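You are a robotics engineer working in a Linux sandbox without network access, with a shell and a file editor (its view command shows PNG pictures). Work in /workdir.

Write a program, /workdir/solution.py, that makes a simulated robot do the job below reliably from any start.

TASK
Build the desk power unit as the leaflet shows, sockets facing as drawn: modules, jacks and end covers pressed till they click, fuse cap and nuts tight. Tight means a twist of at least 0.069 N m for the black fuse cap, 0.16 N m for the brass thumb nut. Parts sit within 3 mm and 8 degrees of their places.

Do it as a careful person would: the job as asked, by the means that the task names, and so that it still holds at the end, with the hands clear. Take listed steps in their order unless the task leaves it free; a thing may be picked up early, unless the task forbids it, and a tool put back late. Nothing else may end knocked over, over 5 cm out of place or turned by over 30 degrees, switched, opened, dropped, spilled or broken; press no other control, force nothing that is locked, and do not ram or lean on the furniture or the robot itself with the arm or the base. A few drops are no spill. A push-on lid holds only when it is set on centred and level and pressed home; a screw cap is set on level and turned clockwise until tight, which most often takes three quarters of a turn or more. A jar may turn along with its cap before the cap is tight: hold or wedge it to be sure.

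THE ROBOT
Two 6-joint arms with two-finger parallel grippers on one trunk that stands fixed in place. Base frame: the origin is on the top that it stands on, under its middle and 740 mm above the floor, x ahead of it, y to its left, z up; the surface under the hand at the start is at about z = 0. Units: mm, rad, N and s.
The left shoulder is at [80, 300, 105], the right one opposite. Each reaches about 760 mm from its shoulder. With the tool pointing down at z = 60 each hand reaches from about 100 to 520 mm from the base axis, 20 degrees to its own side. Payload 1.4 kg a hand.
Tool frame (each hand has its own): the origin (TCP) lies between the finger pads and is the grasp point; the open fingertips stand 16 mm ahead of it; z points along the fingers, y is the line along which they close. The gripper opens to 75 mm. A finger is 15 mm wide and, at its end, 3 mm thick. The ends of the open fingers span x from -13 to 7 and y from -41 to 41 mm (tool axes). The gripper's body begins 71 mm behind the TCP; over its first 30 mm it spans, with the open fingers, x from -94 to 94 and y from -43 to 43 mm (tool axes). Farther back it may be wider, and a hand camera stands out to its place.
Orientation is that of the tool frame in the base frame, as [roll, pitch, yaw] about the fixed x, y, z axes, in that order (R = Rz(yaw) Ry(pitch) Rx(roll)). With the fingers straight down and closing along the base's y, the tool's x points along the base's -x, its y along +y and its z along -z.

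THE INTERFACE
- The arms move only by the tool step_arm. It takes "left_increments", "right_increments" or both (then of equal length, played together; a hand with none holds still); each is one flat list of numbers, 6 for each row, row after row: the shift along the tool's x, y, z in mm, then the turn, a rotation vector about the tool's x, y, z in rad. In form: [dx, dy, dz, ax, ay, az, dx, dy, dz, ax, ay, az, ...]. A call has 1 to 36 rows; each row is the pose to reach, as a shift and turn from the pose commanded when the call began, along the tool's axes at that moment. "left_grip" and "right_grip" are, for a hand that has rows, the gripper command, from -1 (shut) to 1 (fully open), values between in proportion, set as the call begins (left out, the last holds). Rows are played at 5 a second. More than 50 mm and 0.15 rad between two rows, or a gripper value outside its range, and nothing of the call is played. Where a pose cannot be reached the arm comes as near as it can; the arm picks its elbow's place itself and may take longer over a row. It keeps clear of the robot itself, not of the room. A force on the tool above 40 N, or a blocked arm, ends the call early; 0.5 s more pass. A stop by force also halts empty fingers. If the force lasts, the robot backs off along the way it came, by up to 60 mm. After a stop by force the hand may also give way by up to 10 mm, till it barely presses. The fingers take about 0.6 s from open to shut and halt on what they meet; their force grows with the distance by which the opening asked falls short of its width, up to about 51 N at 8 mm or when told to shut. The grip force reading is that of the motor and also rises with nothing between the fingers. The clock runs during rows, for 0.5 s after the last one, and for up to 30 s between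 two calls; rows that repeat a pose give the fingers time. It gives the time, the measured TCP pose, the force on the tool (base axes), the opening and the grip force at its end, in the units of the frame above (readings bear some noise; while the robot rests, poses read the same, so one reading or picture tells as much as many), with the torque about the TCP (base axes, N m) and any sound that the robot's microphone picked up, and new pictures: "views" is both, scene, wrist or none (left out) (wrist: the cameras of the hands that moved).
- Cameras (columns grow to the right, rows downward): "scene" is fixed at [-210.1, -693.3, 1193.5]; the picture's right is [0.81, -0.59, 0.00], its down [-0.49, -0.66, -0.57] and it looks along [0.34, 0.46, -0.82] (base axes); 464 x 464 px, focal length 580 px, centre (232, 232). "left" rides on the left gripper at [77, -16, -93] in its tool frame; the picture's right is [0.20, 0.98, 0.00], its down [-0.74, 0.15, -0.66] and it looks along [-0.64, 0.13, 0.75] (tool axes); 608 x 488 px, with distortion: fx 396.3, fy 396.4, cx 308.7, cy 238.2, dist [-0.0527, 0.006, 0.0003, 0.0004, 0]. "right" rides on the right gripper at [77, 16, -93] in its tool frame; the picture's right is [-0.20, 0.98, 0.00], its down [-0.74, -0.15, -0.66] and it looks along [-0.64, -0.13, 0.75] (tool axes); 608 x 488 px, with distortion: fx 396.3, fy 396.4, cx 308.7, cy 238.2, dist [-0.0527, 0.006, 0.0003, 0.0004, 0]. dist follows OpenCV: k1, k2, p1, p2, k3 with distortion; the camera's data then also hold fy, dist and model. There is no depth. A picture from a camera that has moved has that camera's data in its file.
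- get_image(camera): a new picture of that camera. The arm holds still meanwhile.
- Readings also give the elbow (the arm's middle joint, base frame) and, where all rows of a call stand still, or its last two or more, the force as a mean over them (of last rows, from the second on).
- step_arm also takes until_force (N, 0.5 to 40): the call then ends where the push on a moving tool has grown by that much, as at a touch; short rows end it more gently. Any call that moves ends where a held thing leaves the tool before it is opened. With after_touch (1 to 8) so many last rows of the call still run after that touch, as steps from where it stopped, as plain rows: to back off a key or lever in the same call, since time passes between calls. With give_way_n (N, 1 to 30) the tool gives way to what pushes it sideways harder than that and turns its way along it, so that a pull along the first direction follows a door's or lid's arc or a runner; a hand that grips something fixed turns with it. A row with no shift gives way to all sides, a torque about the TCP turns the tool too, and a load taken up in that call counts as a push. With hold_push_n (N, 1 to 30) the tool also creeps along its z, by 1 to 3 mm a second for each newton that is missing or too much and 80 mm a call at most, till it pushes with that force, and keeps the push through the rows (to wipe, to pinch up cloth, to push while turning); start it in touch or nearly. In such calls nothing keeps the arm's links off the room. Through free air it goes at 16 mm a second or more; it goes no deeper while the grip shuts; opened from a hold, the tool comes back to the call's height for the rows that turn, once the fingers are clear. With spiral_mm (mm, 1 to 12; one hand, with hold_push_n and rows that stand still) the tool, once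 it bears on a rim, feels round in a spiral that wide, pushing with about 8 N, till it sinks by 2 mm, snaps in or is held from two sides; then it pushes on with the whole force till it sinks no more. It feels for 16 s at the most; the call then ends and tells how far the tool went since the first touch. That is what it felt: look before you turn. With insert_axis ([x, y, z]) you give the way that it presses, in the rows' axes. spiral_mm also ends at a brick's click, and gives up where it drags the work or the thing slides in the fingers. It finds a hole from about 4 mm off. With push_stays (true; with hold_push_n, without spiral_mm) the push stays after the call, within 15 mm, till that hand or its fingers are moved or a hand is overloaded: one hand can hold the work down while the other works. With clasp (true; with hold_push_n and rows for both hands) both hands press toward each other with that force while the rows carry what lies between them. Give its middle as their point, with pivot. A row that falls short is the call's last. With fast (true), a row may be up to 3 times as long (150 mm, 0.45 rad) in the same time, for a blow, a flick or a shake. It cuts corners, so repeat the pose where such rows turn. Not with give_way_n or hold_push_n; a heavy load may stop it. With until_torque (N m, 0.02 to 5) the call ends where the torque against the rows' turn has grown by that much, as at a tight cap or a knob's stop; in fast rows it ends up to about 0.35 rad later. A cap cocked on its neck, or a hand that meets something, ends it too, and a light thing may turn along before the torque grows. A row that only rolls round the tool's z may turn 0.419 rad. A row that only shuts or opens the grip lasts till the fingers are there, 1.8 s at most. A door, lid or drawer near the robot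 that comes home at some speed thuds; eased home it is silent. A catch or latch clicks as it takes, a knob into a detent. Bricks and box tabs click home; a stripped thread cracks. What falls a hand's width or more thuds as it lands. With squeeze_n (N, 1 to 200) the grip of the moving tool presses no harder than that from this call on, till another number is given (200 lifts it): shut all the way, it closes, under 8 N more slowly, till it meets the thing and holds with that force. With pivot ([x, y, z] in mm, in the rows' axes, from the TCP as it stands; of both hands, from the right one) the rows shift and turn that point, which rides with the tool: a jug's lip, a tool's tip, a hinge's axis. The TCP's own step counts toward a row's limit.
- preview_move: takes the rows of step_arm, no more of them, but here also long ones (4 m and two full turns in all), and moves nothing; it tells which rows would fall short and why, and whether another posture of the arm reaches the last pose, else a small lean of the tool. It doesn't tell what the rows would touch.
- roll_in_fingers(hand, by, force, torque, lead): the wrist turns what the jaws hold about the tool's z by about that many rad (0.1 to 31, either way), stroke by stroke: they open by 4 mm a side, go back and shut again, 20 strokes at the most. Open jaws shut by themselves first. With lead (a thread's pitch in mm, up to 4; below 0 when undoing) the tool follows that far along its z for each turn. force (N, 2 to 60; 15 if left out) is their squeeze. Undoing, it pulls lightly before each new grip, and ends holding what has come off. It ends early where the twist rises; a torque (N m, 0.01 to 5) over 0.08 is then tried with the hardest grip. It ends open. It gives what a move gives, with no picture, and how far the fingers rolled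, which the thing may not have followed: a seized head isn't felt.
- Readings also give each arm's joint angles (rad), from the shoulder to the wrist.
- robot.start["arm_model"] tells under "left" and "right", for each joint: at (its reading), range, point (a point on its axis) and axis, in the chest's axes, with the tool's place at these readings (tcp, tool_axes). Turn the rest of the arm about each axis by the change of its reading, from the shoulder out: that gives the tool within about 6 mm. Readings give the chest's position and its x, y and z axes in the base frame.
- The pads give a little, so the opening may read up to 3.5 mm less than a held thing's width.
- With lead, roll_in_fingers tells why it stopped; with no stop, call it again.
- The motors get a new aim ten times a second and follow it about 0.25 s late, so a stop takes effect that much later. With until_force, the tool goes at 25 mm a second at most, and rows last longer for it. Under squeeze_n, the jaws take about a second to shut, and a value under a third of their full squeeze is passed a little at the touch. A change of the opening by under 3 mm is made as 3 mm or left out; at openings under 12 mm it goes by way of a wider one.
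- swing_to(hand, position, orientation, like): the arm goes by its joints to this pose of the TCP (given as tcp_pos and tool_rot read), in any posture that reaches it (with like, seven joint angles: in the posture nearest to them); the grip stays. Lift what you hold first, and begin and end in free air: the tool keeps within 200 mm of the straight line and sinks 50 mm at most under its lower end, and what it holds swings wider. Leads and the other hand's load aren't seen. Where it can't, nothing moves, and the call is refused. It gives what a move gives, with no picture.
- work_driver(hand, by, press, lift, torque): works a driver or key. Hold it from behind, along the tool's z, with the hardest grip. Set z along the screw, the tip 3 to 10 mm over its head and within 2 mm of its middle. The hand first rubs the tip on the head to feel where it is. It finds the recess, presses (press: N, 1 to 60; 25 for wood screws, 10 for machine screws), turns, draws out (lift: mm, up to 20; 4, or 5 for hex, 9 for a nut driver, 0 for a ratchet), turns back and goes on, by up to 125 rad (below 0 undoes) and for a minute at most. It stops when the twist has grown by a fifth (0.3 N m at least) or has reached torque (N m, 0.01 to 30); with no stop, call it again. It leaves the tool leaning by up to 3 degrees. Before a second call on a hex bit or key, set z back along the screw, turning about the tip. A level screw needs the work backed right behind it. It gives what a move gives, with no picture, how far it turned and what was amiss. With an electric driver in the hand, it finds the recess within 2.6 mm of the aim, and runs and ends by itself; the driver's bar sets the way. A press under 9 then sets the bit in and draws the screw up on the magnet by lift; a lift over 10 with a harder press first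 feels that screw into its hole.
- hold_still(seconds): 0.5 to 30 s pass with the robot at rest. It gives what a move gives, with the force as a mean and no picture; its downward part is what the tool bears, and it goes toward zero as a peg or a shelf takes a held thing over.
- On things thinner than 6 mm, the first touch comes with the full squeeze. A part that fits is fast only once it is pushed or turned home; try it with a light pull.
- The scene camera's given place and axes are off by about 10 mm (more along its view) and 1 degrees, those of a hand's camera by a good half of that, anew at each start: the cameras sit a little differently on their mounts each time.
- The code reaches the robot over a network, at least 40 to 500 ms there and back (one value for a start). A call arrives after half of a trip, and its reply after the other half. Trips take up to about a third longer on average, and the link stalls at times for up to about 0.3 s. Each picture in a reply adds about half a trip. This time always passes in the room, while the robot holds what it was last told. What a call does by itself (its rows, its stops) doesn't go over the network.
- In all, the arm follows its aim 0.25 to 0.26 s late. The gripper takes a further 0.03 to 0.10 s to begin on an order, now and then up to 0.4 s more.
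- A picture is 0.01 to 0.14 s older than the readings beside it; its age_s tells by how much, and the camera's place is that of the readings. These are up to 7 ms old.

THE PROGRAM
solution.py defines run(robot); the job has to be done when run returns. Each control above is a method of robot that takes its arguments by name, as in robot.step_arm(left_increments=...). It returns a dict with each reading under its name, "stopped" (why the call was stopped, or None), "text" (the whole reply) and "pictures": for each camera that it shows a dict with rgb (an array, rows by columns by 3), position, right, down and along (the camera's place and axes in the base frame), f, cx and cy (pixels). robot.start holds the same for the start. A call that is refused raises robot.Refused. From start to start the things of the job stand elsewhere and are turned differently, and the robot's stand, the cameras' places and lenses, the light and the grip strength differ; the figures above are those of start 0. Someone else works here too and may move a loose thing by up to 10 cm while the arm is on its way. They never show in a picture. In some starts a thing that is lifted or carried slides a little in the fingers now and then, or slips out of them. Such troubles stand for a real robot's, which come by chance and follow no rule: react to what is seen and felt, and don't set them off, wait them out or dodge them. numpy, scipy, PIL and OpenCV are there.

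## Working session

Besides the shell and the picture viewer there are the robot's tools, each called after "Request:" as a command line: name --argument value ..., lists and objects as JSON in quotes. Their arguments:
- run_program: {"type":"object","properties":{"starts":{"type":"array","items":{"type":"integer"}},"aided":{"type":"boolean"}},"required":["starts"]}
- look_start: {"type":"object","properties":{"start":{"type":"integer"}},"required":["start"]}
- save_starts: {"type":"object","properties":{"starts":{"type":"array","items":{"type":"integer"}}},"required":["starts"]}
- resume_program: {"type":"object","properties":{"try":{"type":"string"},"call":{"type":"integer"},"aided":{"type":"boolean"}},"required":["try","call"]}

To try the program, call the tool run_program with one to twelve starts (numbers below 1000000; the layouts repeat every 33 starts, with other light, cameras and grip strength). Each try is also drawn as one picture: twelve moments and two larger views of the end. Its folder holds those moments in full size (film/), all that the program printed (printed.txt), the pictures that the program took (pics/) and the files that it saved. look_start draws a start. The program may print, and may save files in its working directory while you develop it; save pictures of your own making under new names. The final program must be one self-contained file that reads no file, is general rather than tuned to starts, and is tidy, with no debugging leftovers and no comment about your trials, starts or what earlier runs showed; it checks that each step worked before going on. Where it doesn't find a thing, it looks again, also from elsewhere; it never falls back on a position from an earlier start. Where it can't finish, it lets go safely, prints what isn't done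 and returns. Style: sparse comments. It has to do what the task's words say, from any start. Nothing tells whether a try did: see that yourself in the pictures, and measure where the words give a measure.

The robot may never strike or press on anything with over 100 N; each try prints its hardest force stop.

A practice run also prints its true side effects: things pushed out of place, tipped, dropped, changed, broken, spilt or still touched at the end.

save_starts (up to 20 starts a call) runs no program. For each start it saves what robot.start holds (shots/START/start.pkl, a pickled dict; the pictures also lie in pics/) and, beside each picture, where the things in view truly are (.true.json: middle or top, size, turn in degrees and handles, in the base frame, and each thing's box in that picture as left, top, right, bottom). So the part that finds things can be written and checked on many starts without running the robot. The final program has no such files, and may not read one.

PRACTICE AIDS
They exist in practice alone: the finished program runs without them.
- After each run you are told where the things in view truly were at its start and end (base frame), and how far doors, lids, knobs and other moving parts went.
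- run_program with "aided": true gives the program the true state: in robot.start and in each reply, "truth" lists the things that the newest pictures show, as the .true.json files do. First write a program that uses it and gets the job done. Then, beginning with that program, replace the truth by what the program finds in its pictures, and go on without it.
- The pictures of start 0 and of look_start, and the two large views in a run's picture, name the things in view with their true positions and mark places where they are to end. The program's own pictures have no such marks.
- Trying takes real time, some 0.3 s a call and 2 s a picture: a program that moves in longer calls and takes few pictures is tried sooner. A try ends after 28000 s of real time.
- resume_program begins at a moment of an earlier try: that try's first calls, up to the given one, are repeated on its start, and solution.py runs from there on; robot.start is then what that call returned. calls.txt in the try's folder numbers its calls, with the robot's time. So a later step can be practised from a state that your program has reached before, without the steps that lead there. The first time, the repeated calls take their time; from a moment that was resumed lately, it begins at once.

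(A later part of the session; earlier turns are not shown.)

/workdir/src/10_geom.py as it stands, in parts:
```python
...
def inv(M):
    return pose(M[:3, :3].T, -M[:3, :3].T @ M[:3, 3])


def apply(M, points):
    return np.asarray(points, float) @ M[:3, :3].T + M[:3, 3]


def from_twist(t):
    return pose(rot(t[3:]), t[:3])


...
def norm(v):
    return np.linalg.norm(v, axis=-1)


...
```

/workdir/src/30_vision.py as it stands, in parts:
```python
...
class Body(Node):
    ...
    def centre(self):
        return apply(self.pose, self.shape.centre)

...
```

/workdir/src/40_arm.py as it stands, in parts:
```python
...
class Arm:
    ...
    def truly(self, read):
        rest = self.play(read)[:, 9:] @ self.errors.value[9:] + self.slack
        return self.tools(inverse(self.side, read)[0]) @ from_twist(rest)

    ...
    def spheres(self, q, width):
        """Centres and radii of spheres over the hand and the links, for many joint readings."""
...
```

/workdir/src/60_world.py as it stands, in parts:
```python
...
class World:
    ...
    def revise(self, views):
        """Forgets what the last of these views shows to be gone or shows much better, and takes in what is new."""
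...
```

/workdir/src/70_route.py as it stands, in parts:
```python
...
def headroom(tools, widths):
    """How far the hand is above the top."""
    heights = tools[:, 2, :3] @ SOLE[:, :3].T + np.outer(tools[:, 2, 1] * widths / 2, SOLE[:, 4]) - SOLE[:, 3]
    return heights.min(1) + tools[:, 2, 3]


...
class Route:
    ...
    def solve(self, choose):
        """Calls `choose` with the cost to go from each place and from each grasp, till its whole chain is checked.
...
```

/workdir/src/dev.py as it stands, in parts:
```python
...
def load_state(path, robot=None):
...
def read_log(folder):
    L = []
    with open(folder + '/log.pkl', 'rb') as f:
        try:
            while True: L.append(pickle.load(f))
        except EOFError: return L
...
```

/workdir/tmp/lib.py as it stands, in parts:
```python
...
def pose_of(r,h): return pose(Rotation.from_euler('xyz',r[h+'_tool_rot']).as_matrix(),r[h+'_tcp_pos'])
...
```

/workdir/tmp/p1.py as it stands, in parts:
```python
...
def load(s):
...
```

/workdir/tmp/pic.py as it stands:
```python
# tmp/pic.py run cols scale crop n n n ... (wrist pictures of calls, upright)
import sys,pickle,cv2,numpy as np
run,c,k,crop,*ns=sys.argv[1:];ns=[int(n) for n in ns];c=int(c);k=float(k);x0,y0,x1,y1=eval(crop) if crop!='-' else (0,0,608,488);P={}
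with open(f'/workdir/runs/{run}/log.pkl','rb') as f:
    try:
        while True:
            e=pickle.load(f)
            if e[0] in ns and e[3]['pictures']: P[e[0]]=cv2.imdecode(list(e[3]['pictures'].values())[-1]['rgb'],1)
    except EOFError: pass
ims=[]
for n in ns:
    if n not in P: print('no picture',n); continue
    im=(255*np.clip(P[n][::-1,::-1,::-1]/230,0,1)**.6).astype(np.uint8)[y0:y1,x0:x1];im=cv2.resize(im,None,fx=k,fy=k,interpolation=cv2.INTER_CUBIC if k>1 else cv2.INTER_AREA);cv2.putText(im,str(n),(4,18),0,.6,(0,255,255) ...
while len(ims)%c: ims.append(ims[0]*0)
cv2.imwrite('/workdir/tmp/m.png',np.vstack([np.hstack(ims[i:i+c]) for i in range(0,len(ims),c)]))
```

```bash
cd /workdir && sed -n 101,150p runs/047_start23/trace.txt | grep -v "sight\|load" | cut -c1-170; python3 tmp/pic.py 047_start23 3 .7 - $(grep -o "^  [678][0-9] look" runs/047_start23/trace.txt | awk '{print $1}' | head -6 | tr '\n' ' ')
```

```text
#### STEP 2 white socket
 take white socket at [248. 619.  20.] up 1.0 left tilt 7 w 45 cost 0.3 via []
  61 travel l [250. 618.  80.] miss [ 1.2 -0.7 -0.7]
  61 look l slack [ 1.6 -0.6  0.4  0.2 -0.1  0. ] unit 0.00 [282.  148.4 -90.1]
  61 inspect white socket True [ 0.   -0.    0.    0.    0.   -0.01] white socket 1.35
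  62 glide [249.5 617.2  39. ] miss [1.3 0.  0.5] [-0.  -0.  -0.2] F [1.2, 1.4, 0.1]
  63 glide [248.7 617.   38.1] miss [ 0.5 -0.2 -0.4] [-0.1 -0.1 -0.2] F [0.9, 0.2, 0.5]
  64 wait (5, 0) {'squeeze_n': 45} moved [-0.2  1.2  0.2] gap 44.3 39.6 F [0.3, 0.9, 1.7]
  65 glide [248.4 618.3  82.1] miss [-0.   0.2 -1.2] [-0.2  0.1  0.1] F [0.1, 0.0, -2.2]
   [66] stopped in row 6 (left hand): the held thing left the tool; the commanded pose is now the measured one
trying again: stopped in row 6 (left hand): the held thing left the tool; the commanded pose is now the measured one
 take white socket at [365. 494.  20.] up 1.0 left tilt 0 w 45 cost 0.0 via []
  68 travel l [363. 494.  83.] miss [-1.3  0.2  2.1]
  68 look l slack [ 0.5 -1.  -1.1 -0.2  0.6  0. ] unit 0.00 [282.  148.4 -90.1]
  68 inspect white socket False [-0.16  0.01  0.    0.    0.    0.16] end cover 1.18
  68 REVISE +white socket[363. 544.  22.]
 take white socket at [363. 544.  22.] up 0.1 left tilt -32 w 44 cost 1.7 via [[200.0, 500.0]]
  69 travel l [367. 530.  72.] miss [ 0.7  0.2 -0. ]
  69 look l slack [ 0.2 -0.3  0.   0.1  0.7  0. ] unit 0.00 [282.  148.4 -90.1]
  69 inspect white socket True [-0.    0.    0.01  0.    0.   -0.  ] white socket 1.23
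  70 glide [367.6 530.2  30.1] miss [1.  0.2 0.4] [-0.  -0.2 -0.2] F [-0.5, -0.1, 0.5]
  71 wait (5, 0) {'squeeze_n': 45} moved [-0.2  1.1  0.2] gap 43.3 40.2 F [1.2, 1.0, 3.2]
  72 glide [368.1 533.2  74.8] miss [ 0.7  1.9 -0.5] [-0.1  0.2  0.1] F [-0.7, 0.1, -0.9]
 put [200. 500.   0.] up 1.0 tipped 8 tilt 45
  73 travel l [202. 496.  77.] miss [ 1.  -1.  -1.3]
  73 look l slack [0. 0. 0. 0. 0. 0.] unit 0.00 [282.  148.4 -90.1]
   [74] stopped in row 7 (left hand): the force on the tool passed its limit at 45 N (the readings are from after the stop); the commanded pose is now the measured one
trying again: stopped in row 7 (left hand): the force on the tool passed its limit at 45 N (the readings are from after the stop); the commanded pose is now the measured 
  76 glide [203.4 507.  136.2] miss [-0.5 -0.2 -5.2] [-2.8  1.  -0.5] F [0.2, -1.3, -0.9]
  77 wait () {'views': 'wrist'} moved [0. 0. 0.] gap 43.3 40.3 F [0.6, 0.1, -2.1]
 put [200. 500.   0.] up 1.0 tipped 8 tilt 45
  78 travel l [202. 496.  78.] miss [-0.8 -1.6 -0.9]
  78 look l slack [0. 0. 0. 0. 0. 0.] unit 0.00 [282.  148.4 -90.1]
   [79] stopped in row 7 (left hand): the force on the tool passed its limit at 46 N (the readings are from after the stop); the commanded pose is now the measured one
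trying again: stopped in row 7 (left hand): the force on the tool passed its limit at 46 N (the readings are from after the stop); the commanded pose is now the measured 
  81 glide [199.2 500.  126.8] miss [ 0.1 -1.3 -5.7] [-1.9 -1.1  0.7] F [-0.3, 0.6, -2.1]
  82 travel l [365. 530.  65.] miss [-1.1  0.2  0.8]
  85 glide [365.5 530.8  74.7] miss [-0.3  0.7 -1.2] [-0.  0.  0.] F [0.1, -0.2, -1.9]
 take white socket at [446. 402.  20.] up -1.0 left tilt -45 w 44 cost 3.6 via [[217.0, 490.0], [200.0, 500.0]]
  86 travel l [438. 407.  61.] miss [-0.1  1.1  1.1]
  86 look l slack [ 0.5  1.2  0.6  0.4 -0.4 -0.1] unit 0.00 [282.  148.4 -90.1]
  86 inspect white socket False [-0.13  3.9   0.   -0.    0.   -0.67] end cover 1.18
  87 travel l [450. 432. 234.] miss [ 0.2  0.2 -0.5]
  87 REVISE +white socket[444. 401.  20.] +white socket[362. 542.  22.]
 take white socket at [362. 542.  22.] up 0.1 left tilt 24 w 44 cost 1.8 via [[200.0, 500.0]]
```

View /workdir/tmp/m.png

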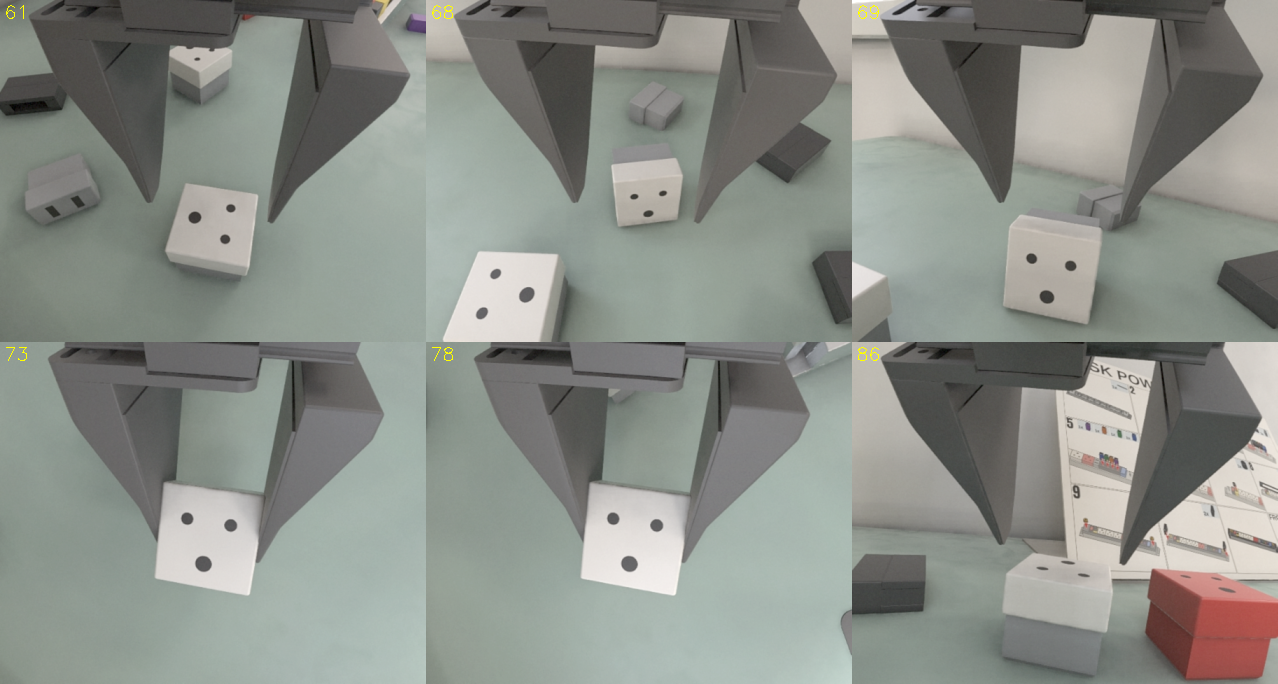

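```bash
cd /workdir/tmp && cat > d2.py <<'EOF'
import os;os.environ['QUIET']='1'
from lib import *
d='/workdir/runs/047_start23';L={e[0]:e for e in read_log(d)}
b=load_state(d+'/ck_34.pkl') if os.path.exists(d+'/ck_34.pkl') else load_state(sorted(glob.glob(d+'/ck_*'))[0])
arm=b.rig.arms[0]
for n in 73,74,78,79:
    r=L[n][3];read=pose_of(r,'left');t=arm.truly(read)
    print(n,t[:3,3].round(1),'row z',t[2,:3].round(2),r['left_wrist_force'],r['left_moment'],np.round(r['left_joint angles'],2),'headroom',headroom(t[None],44).round(1))
    if n in(74,79):
        rows=np.reshape(L[n][2]['left_increments'],(-1,6));t0=arm.truly(pose_of(L[n-1][3],'left'))
        print([round((t0@from_twist(x))[2,3],1) for x in rows]);tl=t0@from_twist(rows[-1]);print('goal headroom',headroom(tl[None],44),tl[2,:3])
        print(r['text'][-300:])
        P,R=arm.spheres(arm.solve(tl[None])[0],44);i=np.argsort(P[0,:,2]-R)[:3];print(apply(inv(tl),P[0,i]).round(),R[i],(P[0,i,2]-R[i]).round(1))
EOF
python3 d2.py; sed -n 1,62p ../src/70_route.py
```

```text
73 [202.5 495.5  76.9] row z [ 0.7   0.   -0.72] [-2.1, -0.5, -0.7] [-0.04, -0.03, 0.01] [-0.3   0.06  0.    2.31  1.    2.32 -1.22] headroom [44.4]
74 [204.2 508.2  78.2] row z [ 0.79  0.14 -0.6 ] [-0.1, 0.2, 5.3] [-0.49, -0.71, -0.07] [-0.3   0.11  0.    2.36  0.88  2.48 -1.13] headroom [24.9]
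[np.float64(73.4), np.float64(66.4), np.float64(59.3), np.float64(52.3), np.float64(45.3), np.float64(40.3), np.float64(37.9), np.float64(37.9)]
goal headroom [4.42] [ 0.7   0.   -0.71]
ition: [-0.1, 0.2, 104.9]
chest axes: [[1.0, 0.0, 0.0001], [0.0, 1.0, 0.0001], [-0.0001, -0.0001, 1.0]]
stops so far: 1, the hardest at 45 N
stopped in row 7 (left hand): the force on the tool passed its limit at 45 N (the readings are from after the stop); the commanded pose is now the measured one
[[-94. -49. -49.]
 [-94. -22. -49.]
 [-94.  22. -49.]] [1.92 1.92 1.92] [4.4 4.5 4.7]
78 [202.3 496.2  77.7] row z [ 0.71  0.   -0.71] [-0.3, -0.2, 1.0] [0.0, 0.02, 0.03] [-0.42  0.39  0.    1.94  1.37  2.18 -0.73] headroom [43.8]
79 [199.1 501.2  79.3] row z [ 0.77  0.03 -0.64] [0.4, -0.2, 5.4] [-0.13, -0.78, -0.09] [-0.41  0.43  0.    1.95  1.38  2.26 -0.69] headroom [35.5]
[np.float64(74.1), np.float64(67.0), np.float64(60.0), np.float64(52.9), np.float64(45.8), np.float64(40.9), np.float64(38.4), np.float64(38.4)]
goal headroom [4.1] [ 0.71  0.   -0.7 ]
ition: [-0.1, 0.2, 104.9]
chest axes: [[1.0, 0.0, 0.0001], [0.0, 1.0, 0.0001], [-0.0001, -0.0001, 1.0]]
stops so far: 2, the hardest at 46 N
stopped in row 7 (left hand): the force on the tool passed its limit at 46 N (the readings are from after the stop); the commanded pose is now the measured one
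[[-94. -49. -49.]
 [-94. -22. -49.]
 [-94.  22. -49.]] [1.92 1.92 1.92] [4.1 4.2 4.3]
# ---------------------------------------------------------------- choosing grasps

NEVER, NOTCH = 99., 7.5 * DEG
NUDGES = grid((0, -4, 4, -9, 9, -15, 15, -22, 22), (0, -NOTCH / 3, NOTCH / 3), (0, -0.17, 0.17)).reshape(-1, 3)
ROUND_NUDGES = grid((0, 1.3, 2.6, 4), (0, -NOTCH / 3, NOTCH / 3), np.arange(24) * 15 * DEG).reshape(-1, 3)
SOLE = SPHERES[np.unique(np.argmax(Rotation.random(600, 0).apply(UP) @ SPHERES[:, :3].T + SPHERES[:, 3], 1))]


class Grasps:
    """All ways to hold a kind of part: tool poses in its frame with the fingertips just far enough over it."""

    def __init__(self, kind):
        shape, rows = kind.shape, []
        wide = shape.points[np.abs(shape.points[:, 1]) > shape.high[1] - 0.01, 2]
        low, high = np.r_[shape.low[:2], max(wide.min(), kind.grip)], np.r_[shape.high[:2], wide.max()]
        for axis, sign, angle in itertools.product(kind.axes, BOTH, np.arange(48) * NOTCH):
            y = sign * np.eye(3)[axis]
            z = rot(y * angle) @ (np.eye(3)[0] if axis == 2 else -UP)
            centre = np.where(y, shape.centre, (low + high) / 2)
            entry = np.min((high - low) / 2 / (np.abs(z) + 1e-6))
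            bite = np.clip(0.75 * entry, min(8.5, entry + 2), 13)
            at = pose(np.c_[np.cross(y, z), y, z], centre + (bite - entry - TIP) * z)
            if kind is FUSE and abs(z[0]) > 0.7:
                beyond = apply(at, [(-11, 0, TIP), (7, 0, TIP)])[:, 0] * np.sign(z[0])
                at = shift((1.6 - beyond.max()) * np.sign(z[0])) @ at
            rows.append((at, (shape.high - shape.low)[axis], max(min(2 * entry - 1, 22) - bite, 0) * (not kind.round)))
        self.poses, self.widths, self.deeper = (np.array(column) for column in zip(*rows))
        numbers = np.arange(len(rows)).reshape(-1, 48)
        self.akin = np.array([np.roll(numbers, notch, 1).ravel() for notch in (0, -1, 1)]).T


def headroom(tools, widths):
    """How far the hand is above the top."""
    heights = tools[:, 2, :3] @ SOLE[:, :3].T + np.outer(tools[:, 2, 1] * widths / 2, SOLE[:, 4]) - SOLE[:, 3]
    return heights.min(1) + tools[:, 2, 3]


def strain(arm, tools, widths, world=None, ignore=()):
    """How unwelcome each tool pose is, counted in set-downs; without a world only reach and the top count."""
    costs, widths = np.full(len(tools), NEVER, np.float32), np.broadcast_to(widths, len(tools))
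    q, margin = arm.solve(tools)
    good = np.flatnonzero((margin > 0.02) & (np.abs(tools[:, 2, 1]) < 0.17) & (tools[:, 2, 0] < 0.87))
    margin = np.minimum(margin[good], arm.solve(shift(z=12) @ tools[good])[1] + 0.02)
    above = headroom(tools[good], widths[good])
    costs[good] = np.where((margin > 0.02) & (above > 0.8), np.interp(margin, (0.02, 0.08, 0.2), (1.5, 0.25, 0))
                           + np.interp(above, (0.8, 2, 4), (1.5, 0.15, 0)) + 0.3 * (1 - tools[good, 2, 2] ** 2), NEVER)
    good = np.flatnonzero(costs < NEVER)
    if world and len(good):
        room = world.room(arm, q[good], widths[good], ignore, parked=True)
        costs[good] += np.interp(room, (0, 0.5, 2.5, 5, ROOMY), (NEVER, 4, 0.6, 0.2, 0))
    return costs


class Route:
    """The cheapest chains of grasps and set-downs that bring a part to one of its goals."""

    def __init__(self, world, arms, body, goals, lean):
        self.world, self.arms, self.body, self.goals, self.lean = world, arms, body, goals, lean
        kind = body.kind
        self.grasps, self.tipping = Grasps(kind), 1. if kind is FUSE else 0.25
        self.final = np.array([np.min([self.closing(arm, goal @ self.grasps.poses, self.grasps.widths) for goal in goals], 0)
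                               for arm in arms])
```

```bash
cd /workdir/tmp && python3 - <<'EOF'
import os;os.environ['QUIET']='1'
from lib import *
d='/workdir/runs/047_start23';L={e[0]:e for e in read_log(d)}
for n in range(61,100):
    t=[np.round(o['centre']).tolist() for o in L[n][3].get('truth',[]) if 'white' in o['name']]
    if t: print(n,t)
EOF
sed -n 62,200p ../src/70_route.py
```

```text
61 [[251.0, 616.0, 20.0], [446.0, 401.0, 20.0], [367.0, 492.0, 20.0]]
62 [[251.0, 616.0, 20.0], [446.0, 401.0, 20.0], [367.0, 492.0, 20.0]]
63 [[251.0, 616.0, 20.0], [446.0, 401.0, 20.0], [367.0, 492.0, 20.0]]
64 [[252.0, 616.0, 20.0], [446.0, 401.0, 20.0], [367.0, 492.0, 20.0]]
65 [[252.0, 617.0, 63.0], [446.0, 401.0, 20.0], [367.0, 492.0, 20.0]]
66 [[365.0, 542.0, 22.0], [446.0, 401.0, 20.0], [370.0, 487.0, 20.0]]
67 [[365.0, 542.0, 22.0], [446.0, 401.0, 20.0], [370.0, 487.0, 20.0]]
68 [[365.0, 542.0, 22.0], [446.0, 401.0, 20.0], [307.0, 449.0, 20.0]]
69 [[365.0, 542.0, 22.0], [446.0, 401.0, 20.0], [307.0, 449.0, 20.0]]
70 [[365.0, 542.0, 22.0], [446.0, 401.0, 20.0], [307.0, 449.0, 20.0]]
71 [[366.0, 543.0, 22.0], [446.0, 401.0, 20.0], [307.0, 449.0, 20.0]]
72 [[367.0, 544.0, 66.0], [446.0, 401.0, 20.0], [307.0, 449.0, 20.0]]
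73 [[202.0, 497.0, 59.0], [446.0, 401.0, 20.0], [307.0, 449.0, 20.0]]
74 [[206.0, 513.0, 62.0], [446.0, 401.0, 20.0], [313.0, 471.0, 20.0]]
75 [[205.0, 512.0, 62.0], [446.0, 401.0, 20.0], [313.0, 470.0, 21.0]]
76 [[205.0, 511.0, 119.0], [446.0, 401.0, 20.0], [312.0, 470.0, 20.0]]
77 [[205.0, 511.0, 119.0], [446.0, 401.0, 20.0], [312.0, 470.0, 20.0]]
78 [[201.0, 496.0, 61.0], [446.0, 401.0, 20.0], [312.0, 470.0, 20.0]]
79 [[197.0, 502.0, 63.0], [446.0, 401.0, 20.0], [306.0, 475.0, 20.0]]
80 [[197.0, 502.0, 63.0], [446.0, 401.0, 20.0], [306.0, 475.0, 20.0]]
81 [[198.0, 503.0, 109.0], [446.0, 401.0, 20.0], [306.0, 475.0, 20.0]]
82 [[364.0, 543.0, 57.0], [446.0, 401.0, 20.0], [306.0, 475.0, 20.0]]
83 [[365.0, 542.0, 23.0], [446.0, 401.0, 20.0], [306.0, 475.0, 20.0]]
84 [[365.0, 541.0, 22.0], [446.0, 401.0, 20.0], [306.0, 475.0, 20.0]]
85 [[365.0, 541.0, 22.0], [446.0, 401.0, 20.0], [306.0, 475.0, 20.0]]
86 [[365.0, 541.0, 22.0], [446.0, 401.0, 20.0], [306.0, 475.0, 20.0]]
87 [[365.0, 541.0, 22.0], [446.0, 401.0, 20.0], [306.0, 475.0, 20.0]]
88 [[365.0, 541.0, 22.0], [446.0, 401.0, 20.0], [306.0, 475.0, 20.0]]
89 [[365.0, 541.0, 22.0], [446.0, 401.0, 20.0], [306.0, 475.0, 20.0]]
90 [[365.0, 541.0, 22.0], [446.0, 401.0, 20.0], [306.0, 475.0, 20.0]]
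91 [[365.0, 541.0, 22.0], [446.0, 401.0, 20.0], [306.0, 475.0, 20.0]]
92 [[363.0, 541.0, 22.0], [446.0, 401.0, 20.0], [306.0, 475.0, 20.0]]
93 [[363.0, 541.0, 65.0], [446.0, 401.0, 20.0], [306.0, 475.0, 20.0]]
94 [[202.0, 497.0, 61.0], [446.0, 401.0, 20.0], [306.0, 475.0, 20.0]]
95 [[202.0, 499.0, 22.0], [446.0, 401.0, 20.0], [306.0, 475.0, 20.0]]
96 [[201.0, 499.0, 20.0], [446.0, 401.0, 20.0], [306.0, 475.0, 20.0]]
97 [[201.0, 499.0, 20.0], [446.0, 401.0, 20.0], [306.0, 475.0, 20.0]]
98 [[201.0, 499.0, 20.0], [446.0, 401.0, 20.0], [306.0, 475.0, 20.0]]
99 [[201.0, 499.0, 20.0], [446.0, 401.0, 20.0], [306.0, 475.0, 20.0]]
                               for arm in arms])
        places, fees = [], []
        for (spot, room), rest in itertools.product(self.spots(), kind.rests):
            alike = len(kind.twins) if abs(rest[2, 2]) > 0.9 and not kind.round else 1
            for yaw in spins(12)[:12 // alike]:
                places.append(shift(*spot) @ yaw @ rest)
                fees.append(1 + 6 / room + 1.5 * (kind is FUSE)
                            + (rest[2, 2] < 0.9) * (2 if kind.round else 0.2 + 0.3 * (abs(rest[2, 0]) < 0.9)))
        self.places, self.fees, self.checked = np.array(places), np.float32(fees), np.zeros(len(places), bool)
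        self.costs = np.array([self.at(place @ self.grasps.poses) for place in places])

    def spots(self):
        """Free spots of the top, well spread over the arms' reach, each with the room round the part."""
        world, found, room = self.world, [], self.world.openness(SPOTS, self.body)
        reach = from_shoulders(SPOTS)
        for count, off in [(8, reach.max(0) - 380)] + [(6, np.abs(r - 310) - 70) for r in reach]:
            worth = np.where((room > 10) & (at_cells(world.top, SPOTS) > 0) & (SPOTS[:, 0] > 110),
                             np.minimum(room, 70) - 0.5 * np.maximum(off, 0), -1e3)
            for _ in range(count):
                best = np.argmax(worth)
                found += [(SPOTS[best], room[best])] * int(worth[best] > -1e3)
                worth[norm(SPOTS - SPOTS[best]) < 65] = -1e3
        return found or [(np.zeros(3), 1e-3)]

    def closing(self, arm, tools, widths):
        lean = np.arccos(np.clip(-tools[:, 2, 2], -1, 1))
        costs = strain(arm, np.where((lean < 2.2 * self.lean)[:, None, None], tools, np.eye(4)), widths, self.world, [self.body])
        return costs + (lean / self.lean) ** 2

    def at(self, tools, world=None):
        """The strain of each arm with each grasp, given the tool poses that these come to."""
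        costs = np.full((len(self.arms), len(tools)), NEVER, np.float32)
        level = (np.abs(tools[:, 2, 1]) < 0.17) & (tools[:, 2, 2] < -0.4)
        costs[:, level] = [strain(arm, tools[level], self.grasps.widths[level], world, [self.body]) for arm in self.arms]
        return costs

    def solve(self, choose):
        """Calls `choose` with the cost to go from each place and from each grasp, till its whole chain is checked.

        A part may be set down tipped by one notch; it then rights itself.
        """
        akin, tipping = self.grasps.akin, self.tipping * np.array([0, 1, 1])
        while True:
            held = self.final
            for _ in range(4):
                onward = (self.costs + held).min((1, 2)) + self.fees + np.float32(0.25) * ~self.checked
                held = np.float32(np.minimum(self.final, ((self.costs + onward[:, None, None]).min(0)[:, akin] + tipping).min(2)))
            cost, choice, place, grasp = choose(onward, held)
            chain = []
            while len(chain) < 5:
                if place is not None:
                    chain.append(place)
                    grasp = np.unravel_index(np.argmin(self.costs[place] + held), held.shape)
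                if self.final[grasp] <= held[grasp] + 1e-4:
                    break
                place = np.argmin((self.costs[:, grasp[0], akin[grasp[1]]] + tipping).min(1) + onward)
            if cost >= NEVER:
                raise Failed(f'no hand can bring the {self.body.kind.name} to its place')
            if self.checked[chain].all():
                return cost, choice, chain
            for place in chain:
                if not self.checked[place]:
                    self.costs[place] = self.at(self.places[place] @ self.grasps.poses, self.world)
                    self.checked[place] = True

    def nudged(self, slide, tilt, skew):
        """The tool poses of all grasps, slid, tilted and skewed, and the strain of each. On round parts they slide up."""
        body, shape = self.body, self.body.shape
        grasps, half = self.grasps.poses @ about((0, 0, TIP), turn(y=tilt)), shape.high - shape.centre
        if body.kind.round:
            tools, fee = shift(z=slide) @ body.pose @ turn(z=skew) @ grasps, 0.6 * slide
        else:
            tools, fee = body.pose @ grasps, 0.15 * abs(slide) + 15 * abs(skew)
            tools[:, :3, 3] += slide * np.cross(tools[:, :3, 1], UP)
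            tools = about(body.centre, turn(z=skew)) @ tools
        depth = -outside(np.abs((inv(body.pose) @ tools @ (-1, 0, TIP - 3, 1))[:, :3] - shape.centre) - half)
        return tools, self.at(tools, self.world) + NEVER * (depth < 3) * (body.kind is not FUSE) + fee + 6 * abs(tilt)

    def first_grasp(self, used, most):
        """The arm, the grasp and the width with which to take the part from where it lies; rather none used before."""
        def choose(_, held):
            grasp = np.unravel_index(np.argmin(here + held), held.shape)
            return (here + held)[grasp], grasp, None, grasp

        nudges = ROUND_NUDGES if self.body.kind.round else NUDGES
        tools, ways = (np.array(column) for column in zip(*(self.nudged(*nudge) for nudge in nudges)))
        for arm, grasp in used:
            ways[:, self.arms.index(arm)] += np.exp(-6 * ((tools - self.body.pose @ grasp)[..., :3, :3] ** 2).sum((2, 3)))
        here = ways.min(0)
        cost, (a, g), chain = self.solve(choose)
        if cost > most:
            raise Failed(f'the {self.body.kind.name} lies too awkwardly to be taken')
        arm, width, grasp = self.arms[a], self.grasps.widths[g], inv(self.body.pose) @ tools[np.argmin(ways[:, a, g]), g]
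        grasps = np.array([grasp @ shift(z=z) for z in np.arange(0, self.grasps.deeper[g] + 0.1)])
        costs = sum(strain(arm, place @ grasps, width, self.world, [self.body])
                    for place in [self.body.pose, *self.places[chain[:1]]])
        if not chain:
            costs += np.min([self.closing(arm, goal @ grasps, width) for goal in self.goals], 0)
        return arm, grasps[np.argmin(costs - 0.06 * np.arange(len(grasps)))], width

    def tipped(self, hold, notch):
        """All places, with the part tipped about the line along which the fingers close."""
        shape = self.body.shape
        poses = self.places @ about(shape.centre, turn(*hold[1, :3] * notch * NOTCH))
        poses[:, 2, 3] = -(poses[:, 2, :3] @ shape.points.T).min(1)
        return poses

    def next_place(self, arm, width):
        """As this arm now holds the part: the number of its goal, or else where to set it down and how it will lie."""
        def choose(onward, _):
            for _ in range(300):
                best = np.unravel_index(np.argmin(there + onward), there.shape)
                if sure[best]:
                    break
                there[best] += strain(arm, tools[best][None], width, self.world, [self.body])[0] - bare[best]
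                sure[best] = True
            best = np.unravel_index(np.argmin(there + onward + NEVER * ~sure), there.shape)
            return (there + onward)[best], best, best[1], None

        if self.body.kind.round:
            holds = arm.hold @ turn(z=np.arctan2(-arm.hold[1, 0], arm.hold[1, 1])) @ spins(2)
            arm.hold = holds[np.argmin(holds[:, 2, :3] @ self.body.kind.rests[1][2, :3])]
        direct = self.closing(arm, self.goals @ inv(arm.hold), width)
        if direct.min() > 1.2:
            notches = np.arange(-5, 6)
            poses = np.array([self.tipped(arm.hold, notch) for notch in notches])
            tools = poses @ inv(arm.hold)
            bare = np.array([strain(arm, row, width) for row in tools])
            there, sure = bare + self.tipping * np.abs(notches)[:, None] ** 3, np.zeros(bare.shape, bool)
            try:
                cost, best, _ = self.solve(choose)
                if cost < direct.min() - 0.3:
                    return None, (poses[best], self.places[best[1]])
            except Failed:
                if direct.min() >= NEVER:
                    raise
        return np.argmin(direct), None
```

```bash
cd /workdir/tmp && cat ../src/20_shapes.py | sed -n 28,70p && sed -n 48,80p ../src/30_vision.py && grep -n "def grid" -A3 ../src/10_geom.py && grep -n "def apply" -A3 ../src/10_geom.py && cat > d3.py <<'EOF'
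import os;os.environ['QUIET']='1'
from lib import *
for d,n,i,c in pickle.load(open('d1.pkl','rb')):
    b=load_state(f'{d}/ck_{n}.pkl');kind,at=b.last;w=b.world;old=list(w.loose);out=[]
    for k in range(1,5):
        w.revise(b.shots[:k])
        out.append(' '.join(f'{x.kind.name[:6]}{x.centre.round().astype(int)}:{x.score:.2f}' for x in w.loose if x not in old and (x.kind is kind or c is not None and norm(x.centre-c)<60)))
    print(d[-2:],i,kind.name[:8],c,'|',' | '.join(o if j==0 or o!=out[j-1] else '=' for j,o in enumerate(out)))
EOF
python3 d3.py
```

```text
def facing(polygon):
    return unit(np.cross(polygon, np.roll(polygon, -1, 0)).sum(0))


class Shape:
    """Convex solids, each a stack of rings, with flat marks for holes and labels."""

    def __init__(self, solids, marks=()):
        self.solids = [np.vstack(rings) for _, rings in solids]
        self.marks = [(PAINTS.index(colour), ring, facing(ring)) for colour, ring in marks]
        faces, paints, edges, self.starts = [], [], [], []
        for colour, rings in solids:
            first, n, last = len(faces), len(rings[0]), len(rings) - 1
            self.starts.append(first)
            faces += [rings[0][::-1], rings[-1]]
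            for k, i in itertools.product(range(last + 1), range(n)):
                j, side = (i + 1) % n, first + 2 + k * n
                edges.append((rings[k][i], rings[k][j], side - n + i if k else first,
                              side + i if k < last else first + 1, False))
                if k < last:
                    faces.append(np.array([rings[k][i], rings[k][j], rings[k + 1][j], rings[k + 1][i]]))
                    edges.append((rings[k][j], rings[k + 1][j], side + i, side + j, n > 4))
            paints += [PAINTS.index(colour)] * (len(faces) - first)
        self.normals = np.array([facing(f) for f in faces])
        self.offsets = np.array([n @ f.mean(0) for n, f in zip(self.normals, faces)])
        self.paints = np.array(paints)
        self.owner = np.searchsorted(self.starts, np.arange(len(faces)), 'right') - 1
        for _, ring, normal in self.marks:
            host = int(np.argmax(self.normals @ normal))
            edges += [(a, b, host, host, False) for a, b in zip(ring, np.roll(ring, -1, 0))]
        self.a, self.b, self.face_a, self.face_b, self.smooth = (np.array(column) for column in zip(*edges))
        self.points = np.vstack(self.solids)
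        self.low, self.high = self.points.min(0), self.points.max(0)
        self.centre = (self.low + self.high) / 2
        self.radius = norm(self.points - self.centre).max()

    def cast(self, eye, rays):
        """Distance, face normal and paint where each ray first meets the shape."""
        slope = rays @ self.normals.T
        t = (self.offsets - self.normals @ eye) / np.where(np.abs(slope) < 1e-9, 1e-9, slope)
        enter = np.where(slope < 0, t, -1e9)
class View(Node):
    """One undistorted picture and the pose of its camera."""

    def __init__(self, picture, at):
        super().__init__(at)
        self.focal = np.array([picture['f'], picture.get('fy', picture['f'])])
        self.middle = np.array([picture['cx'], picture['cy']])
        K = np.array([[self.focal[0], 0, self.middle[0]], [0, self.focal[1], self.middle[1]], [0, 0, 1]])
        self.size = np.array(picture['rgb'].shape[1::-1])
        maps = cv2.initUndistortRectifyMap(K, np.array(picture.get('dist', np.zeros(5)), float), None, K,
                                           tuple(map(int, self.size)), cv2.CV_32FC1)
        image = cv2.remap(np.uint8(picture['rgb']), *maps, cv2.INTER_CUBIC, borderMode=cv2.BORDER_REPLICATE)
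        self.rgb = cv2.GaussianBlur(image, (0, 0), 0.6)
        self.hand = []
        self.labels = self.arm = self.read = None

    @property
    def eye(self):
        return self.pose[:3, 3]

    def project(self, points):
        local = apply(inv(self.pose), points)
        return local[..., :2] / np.maximum(local[..., 2:], 1) * self.focal + self.middle

    def rays(self, pixels):
        flat = (np.asarray(pixels, float) - self.middle) / self.focal
        return unit(np.concatenate([flat, np.ones(flat.shape[:-1] + (1,))], -1)) @ self.pose[:3, :3].T

    def on_level(self, pixels, z):
        rays, eye = self.rays(pixels), self.eye
        return eye + rays * (z - eye[2]) / np.minimum(rays[..., 2:], -1e-3)

    def shows(self, pixels, border=3):
108:def grid(*axes):
109-    return np.stack(np.meshgrid(*axes, indexing='ij'), -1).astype(float)
110-
111-
60:def apply(M, points):
61-    return np.asarray(points, float) @ M[:3, :3].T + M[:3, 3]
62-
63-
t1 3 white so [343. 350.  22.] | white [342 351  22]:1.09 | = | = | =
t1 6 charger  [178. 101.  11.] |  | charge[175 101  11]:0.90 | = | =
21 1 fuse mod [ 94. 172.  11.] |  | = | = | =
21 7 data mod [ 221. -116.   20.] |  | fuse c[245 -78  10]:0.70 | = | =
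22 18 end cove None | end co[216 232   9]:1.13 | = | = | =
23 10 green ja [192. -35.  16.] |  | green [190 -35  16]:1.07 | = | =
23 12 purple j [342.  87.  16.] | fuse c[341  89  10]:0.60 | purple[340  88  16]:0.87 | = | =
23 14 fuse cap [295. 272.  56.] |  | = | = | =
23 17 thumb nu None | thumb [348 -51  12]:0.74 | thumb [349 -52  12]:0.85 | = | =
23 18 end cove None | end co[260 430  19]:1.25 | = | = | =
24 1 fuse mod [341. 128.  18.] |  | = | = | =
24 7 data mod [ 334. -169.   33.] |  | = | = | =
26 4 white so [338. 236.  31.] | white [338 237  22]:0.98 | = | = | =
27 1 fuse mod [207.  92.  12.] |  | fuse m[206  86  11]:1.23 | = | =
27 4 white so [349. 175.  20.] | white [349 174  20]:1.26 | = | = | =
29 9 blue jac [342. 192.   8.] | blue j[343 193   8]:1.18 | blue j[343 193   8]:1.26 | = | =
29 12 purple j [ 115. -148.    8.] |  | = | purple[ 113 -146    8]:0.96 | =
29 17 thumb nu None |  | thumb [375  23  12]:0.69 | = | =
29 18 end cove None |  | = | = | end co[249 473   9]:1.07
31 3 white so [334. 137.  34.] |  | = | = | =
31 6 charger  [384. 137.  20.] |  | = | = | =
32 4 white so [339. 211.  22.] |  | white [337 211  22]:0.84 | = | =
32 7 data mod [275. -54.  48.] |  | = | = | =
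```

```bash
cd /workdir && cp bak/solution_046.py solution.py && wc -l src/*.py solution.py && cat mk && ls runs | tail -20
```

```text
   159 src/10_geom.py
    82 src/20_shapes.py
    94 src/25_parts.py
   255 src/30_vision.py
   123 src/35_colour.py
   201 src/40_arm.py
    61 src/50_calib.py
   206 src/55_find.py
   176 src/60_world.py
   171 src/65_moves.py
   200 src/70_route.py
   305 src/75_hands.py
   276 src/80_job.py
    12 src/90_run.py
   185 src/dev.py
    45 src/x1.py
    12 src/x10.py
    25 src/x11.py
    13 src/x12.py
    26 src/x13.py
    42 src/x14.py
    14 src/x2.py
    10 src/x3.py
    15 src/x4.py
    74 src/x5.py
    68 src/x6.py
     7 src/x7.py
     5 src/x8.py
    28 src/x9.py
    84 src/xbase.py
    28 src/xbase2.py
  2305 solution.py
  5307 total
#!/bin/bash
cd /workdir; if [ -z "$1" ]; then cat src/[0-9]*.py > solution.py; else cat src/[0-9]*.py src/dev.py src/$1.py > solution.py; fi; python -m py_compile solution.py; rm -rf __pycache__
046_start469
046_start470
046_start472
046_start473
046_start475
046_start476
046_start477
046_start478
046_start481
046_start482
047_start1
047_start21
047_start22
047_start23
047_start24
047_start26
047_start27
047_start29
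047_start31
047_start32
```

```bash
cd /workdir && cat src/60_world.py
```

```text
# ---------------------------------------------------------------- the top and what is on it

ROOMY, SILL, WINDOW, LEAFLET_SLANT = 12., 45., (640., 90.), 0.52
LOOK_SLACK, UNIT_SLACK = np.array([2, 2, 2, 0.01, 0.01, 0.01]), np.array([1., 1, 0, 0, 0, 0.005])


def from_shoulders(spots):
    return np.array([norm((spots - base)[:, :2]) for base in BASES.values()])


SPOTS = grid(np.arange(-60, 720, 20), np.arange(-760, 761, 20), [0]).reshape(-1, 3)
SPOTS = SPOTS[from_shoulders(SPOTS).min(0) < 650]


def at_cells(image, points):
    row, column = np.moveaxis(np.clip(cells(points) + 0.5, 0, np.array(CELLS) - 1).astype(int), -1, 0)
    return image[row, column]


def sharpness(offsets):
    """How well a camera sees spots of the top that lie this way from it."""
    distance = norm(offsets)
    return np.clip((560 - distance) / 240, 0, 1) * np.clip((-offsets[..., 2] / distance - 0.45) / 0.3, 0, 1)


class World:
    """The free part of the top, the things lying on it and those that are built in."""

    def __init__(self):
        self.loose, self.built, self.stand = [], [], Body(STAND, np.eye(4))
        self.votes, self.seen = np.zeros(CELLS, np.float32), np.zeros(len(SPOTS))
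        self.unit_fit = 1.
        self.chart([])

    @property
    def bodies(self):
        return self.built + self.loose

    def lying(self, kind):
        return [b for b in self.loose if b.kind is kind]

    def short_of(self, kind):
        return kind.count - sum(b.kind is kind for b in self.bodies)

    def chart(self, views):
        """Adds views to the map. Whatever lies beyond the top's edge or hides it counts as a wall."""
        for view in views:
            labels = overhead(view, unexplained(view, self.bodies, 4), 0)
            self.votes += (labels == BARE) + 0.4 * (labels == SHADE) - 0.3 * (labels > SHADE)
        for points in [apply(body.pose, body.shape.points) for body in self.bodies] + STAND.shape.solids:
            fill(self.votes, cells(points), 2)
        top = cv2.morphologyEx(np.uint8(self.votes > 0.3), cv2.MORPH_OPEN, disc(3))
        parts = cv2.connectedComponents(cv2.morphologyEx(top, cv2.MORPH_CLOSE, disc(18)))[1]
        whole = np.uint8(ndimage.binary_fill_holes(parts == np.argmax(np.bincount(parts.ravel(), minlength=2)[1:]) + 1))
        self.top, self.holes = cv2.erode(whole, disc(4)), cv2.morphologyEx(whole & ~top, cv2.MORPH_OPEN, disc(3))
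        fill(whole, cells(square(345, 385, 0, x=85)), 1)
        row = int((240 - CORNER[0]) / CELL)
        whole[row::-1] = np.maximum.accumulate(whole[row::-1])
        self.far = CORNER[0] + CELL * np.flatnonzero(whole.sum(1) > 20)[-1]
        self.inside = CELL * np.subtract(*(cv2.distanceTransform(m, cv2.DIST_L2, 5) for m in (whole, 1 - whole)))

    def on_top(self, blob):
        spot = blob.spot
        return spot[0] > -60 and (at_cells(self.top, spot) or blob.alone > 0.95 and at_cells(self.inside, spot) > -80)

    def note(self, view):
        self.seen += sharpness(SPOTS - view.eye) * (view.label_at(view.project(SPOTS), cv2.erode(view.labels, disc(12))) > 0)

    def doubt(self, spot):
        """Marks the surroundings of a spot as the first place to search."""
        self.seen = np.minimum(self.seen, np.interp(norm((SPOTS - spot)[:, :2]), (0, 150, 151), (-2.5, -1.5, 99)))

    def interest(self):
        """How much each spot is worth a look: little seen, next to things, unexplained or holding a doubtful thing."""
        weights = 0.2 ** self.seen * np.interp(at_cells(self.inside, SPOTS), (-120, 0), (0, 0.3))
        doubts = at_cells(cv2.dilate(self.holes, disc(15)), SPOTS) * any(self.short_of(k) > 0 for k in LOOSE)
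        for body in self.loose:
            distance = norm(SPOTS - body.centre)
            weights += 0.03 ** self.seen * (distance < 130)
            doubts[distance < 45] = body.kind in LOOSE and (body.merit < 1 / 520 or self.short_of(body.kind) < 0)
        return (weights + 5 * doubts * 0.6 ** self.seen) * (self.distance(SPOTS, [self.stand], 25) >= 25)

    def distance(self, points, bodies, limit):
        """How far each point is from the boxes round these bodies' solids."""
        distance = np.full(len(points), float(limit))
        for body in bodies:
            corners = apply(body.pose, body.shape.points)
            close = np.flatnonzero(np.abs(points[:, 1] - corners[:, 1].mean()) < body.shape.radius + limit)
            close = close[((points[close] > corners.min(0) - limit) & (points[close] < corners.max(0) + limit)).all(1)]
            local = apply(inv(body.pose), points[close])
            for solid in body.shape.solids if len(close) else ():
                beyond = np.maximum(solid.min(0) - local, local - solid.max(0))
                distance[close] = np.minimum(distance[close], outside(beyond))
        return distance

    def openness(self, spots, body):
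        """How much room a part would have round it at each of these spots."""
        others = [b for b in self.bodies if b is not body] + [self.stand]
        return np.minimum(self.distance(spots + 3 * UP, others, 300), 0.6 * at_cells(self.inside, spots)) - body.shape.radius

    def room(self, arm, q, width, ignore=(), parked=False):
        """For many joint readings, the arm's distance from all else. Beside it, a window frame may jut from the wall."""
        points, radii = arm.spheres(q, width)
        if arm.held and arm.held not in ignore:
            tools, shape = arm.tools(q) @ arm.hold, arm.held.shape
            load = grid(*[np.linspace(a, b, int((b - a) / 25) + 2) for a, b in zip(shape.low, shape.high)]).reshape(-1, 3)
            points = np.concatenate([points, load @ tools[:, :3, :3].transpose(0, 2, 1) + tools[:, None, :3, 3]], 1)
            radii = np.r_[radii, np.zeros(len(load))]
        x, y, z = np.moveaxis(points, -1, 0)
        behind = np.clip(np.min([self.far - WINDOW[0] - x + radii, np.abs(y) - 300, z + radii - WINDOW[1]], 0) / 25, 0, 1)
        inside = at_cells(self.inside, points - np.clip(z, 0, 260)[..., None] * (LEAFLET_SLANT, 0, 0)) - SILL * behind
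        room = 0.35 * (np.min([inside, self.far - x, x + 55 + np.maximum(z - 220, 0) * 3], 0) - radii)
        for bodies, chosen in (([b for b in self.bodies if b not in ignore], z - radii < 70 + ROOMY),
                               ([self.stand], (x < 160) & (radii < 45))):
            distance = self.distance(points[chosen], bodies, 44 + ROOMY) - np.broadcast_to(radii, room.shape)[chosen]
            room[chosen] = np.minimum(room[chosen], distance)
        other = next(a for a in arm.rig.arms if a is not arm)
        theirs, sizes = other.spheres((other.solve(other.rest)[0] if parked else other.joints)[None], other.gap)
        own, their = ((r > 12) | (np.arange(len(r)) % 9 == 0) for r in (radii, sizes))
        gaps = cdist(points[:, own].reshape(-1, 3), theirs[0, their]) - sizes[their]
        bumps = [0.5 + norm((q - bump) * (15, 15, 12, 8, 8, 4)) for bump in arm.bumps]
        gaps = gaps.min(1).reshape(len(q), -1) - radii[own]
        return np.min([room.min(1), 0.3 * (gaps.min(1) - 40), (arm.leeway(q, width) + 6) / 4, *bumps], 0)

    def move_unit(self, at):
        carry = from_twist(to_twist(at @ inv(self.built[0].home)))
        for body in self.built:
            body.place(carry @ body.home)

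    def locate(self, view):
        """Corrects a view, and with it the hand's pose, by the known things in it."""
        shown, nodes, tries = in_sight(view, self.bodies, 330), self.bodies + [view], []
        for node in nodes:
            node.place(node.pose)
        view.arm.slack = view.arm.slack / 2
        for reaches in (12, 6, 3), (4, 3):
            view.arm.anchor(view, LOOK_SLACK)
            drift = Unknown(6)
            for body in self.bodies:
                body.place(body.home)
                if body in shown and body.kind is not HOUSING:
                    body.loosen(ON_TOP if body in self.loose else (0.3, 0.3, 0.15, 0, 0, 0.3 / body.shape.radius))
                if body in self.built:
                    body.free(adjoint(inv(body.home) @ self.built[0].home) * UNIT_SLACK, drift)
            traces = fit([(view, body) for body in shown], self.bodies, reaches)
            tries.append((support(traces), support([t for t in traces if t.body in self.built]),
                          LOOK_SLACK * view.terms[0][0].value, [node.pose for node in nodes]))
            if tries[-1][0] > 0.8:
                break
        _, self.unit_fit, slack, poses = max(tries, key=lambda found: found[0])
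        view.arm.slack = view.arm.slack + slack
        if self.built:
            self.move_unit(poses[0])
        for node, at in zip(nodes, poses):
            if node not in self.built:
                node.place(at)

    def revise(self, views):
        """Forgets what the last of these views shows to be gone or shows much better, and takes in what is new."""
        view, sharper = views[-1], []
        whole = [blob for blob in blobs(view, view.labels) if blob.alone > 0.5] if views[1:] else []
        for body in in_sight(view, [b for b in self.loose if b.kind is not FUSE], 450):
            gain, area = agreement(view, body, self.bodies)
            needed = 0.7 * min(body.merit, 1 / 350) if self.short_of(body.kind) < 0 else 1.4 * body.merit
            if area > 150 and gain < 0.25 * area and view.label_at(view.project(body.centre)) != HIDDEN:
                self.loose.remove(body)
            elif body.kind is not FRAME and any(
                    blob.merit > needed and np.mean(view.cast(blob.pixels, [body])[3] == 0) > 0.15 for blob in whole):
                self.loose.remove(body)
                sharper.append(body)
        self.loose += discover([view], views, self.bodies, self.on_top)
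        self.loose += [b for b in sharper if not any(overlap(b, other) or overlap(other, b) for other in self.loose)]
        for body in self.lying(COVER):
            orient(view, body, self.bodies)
```

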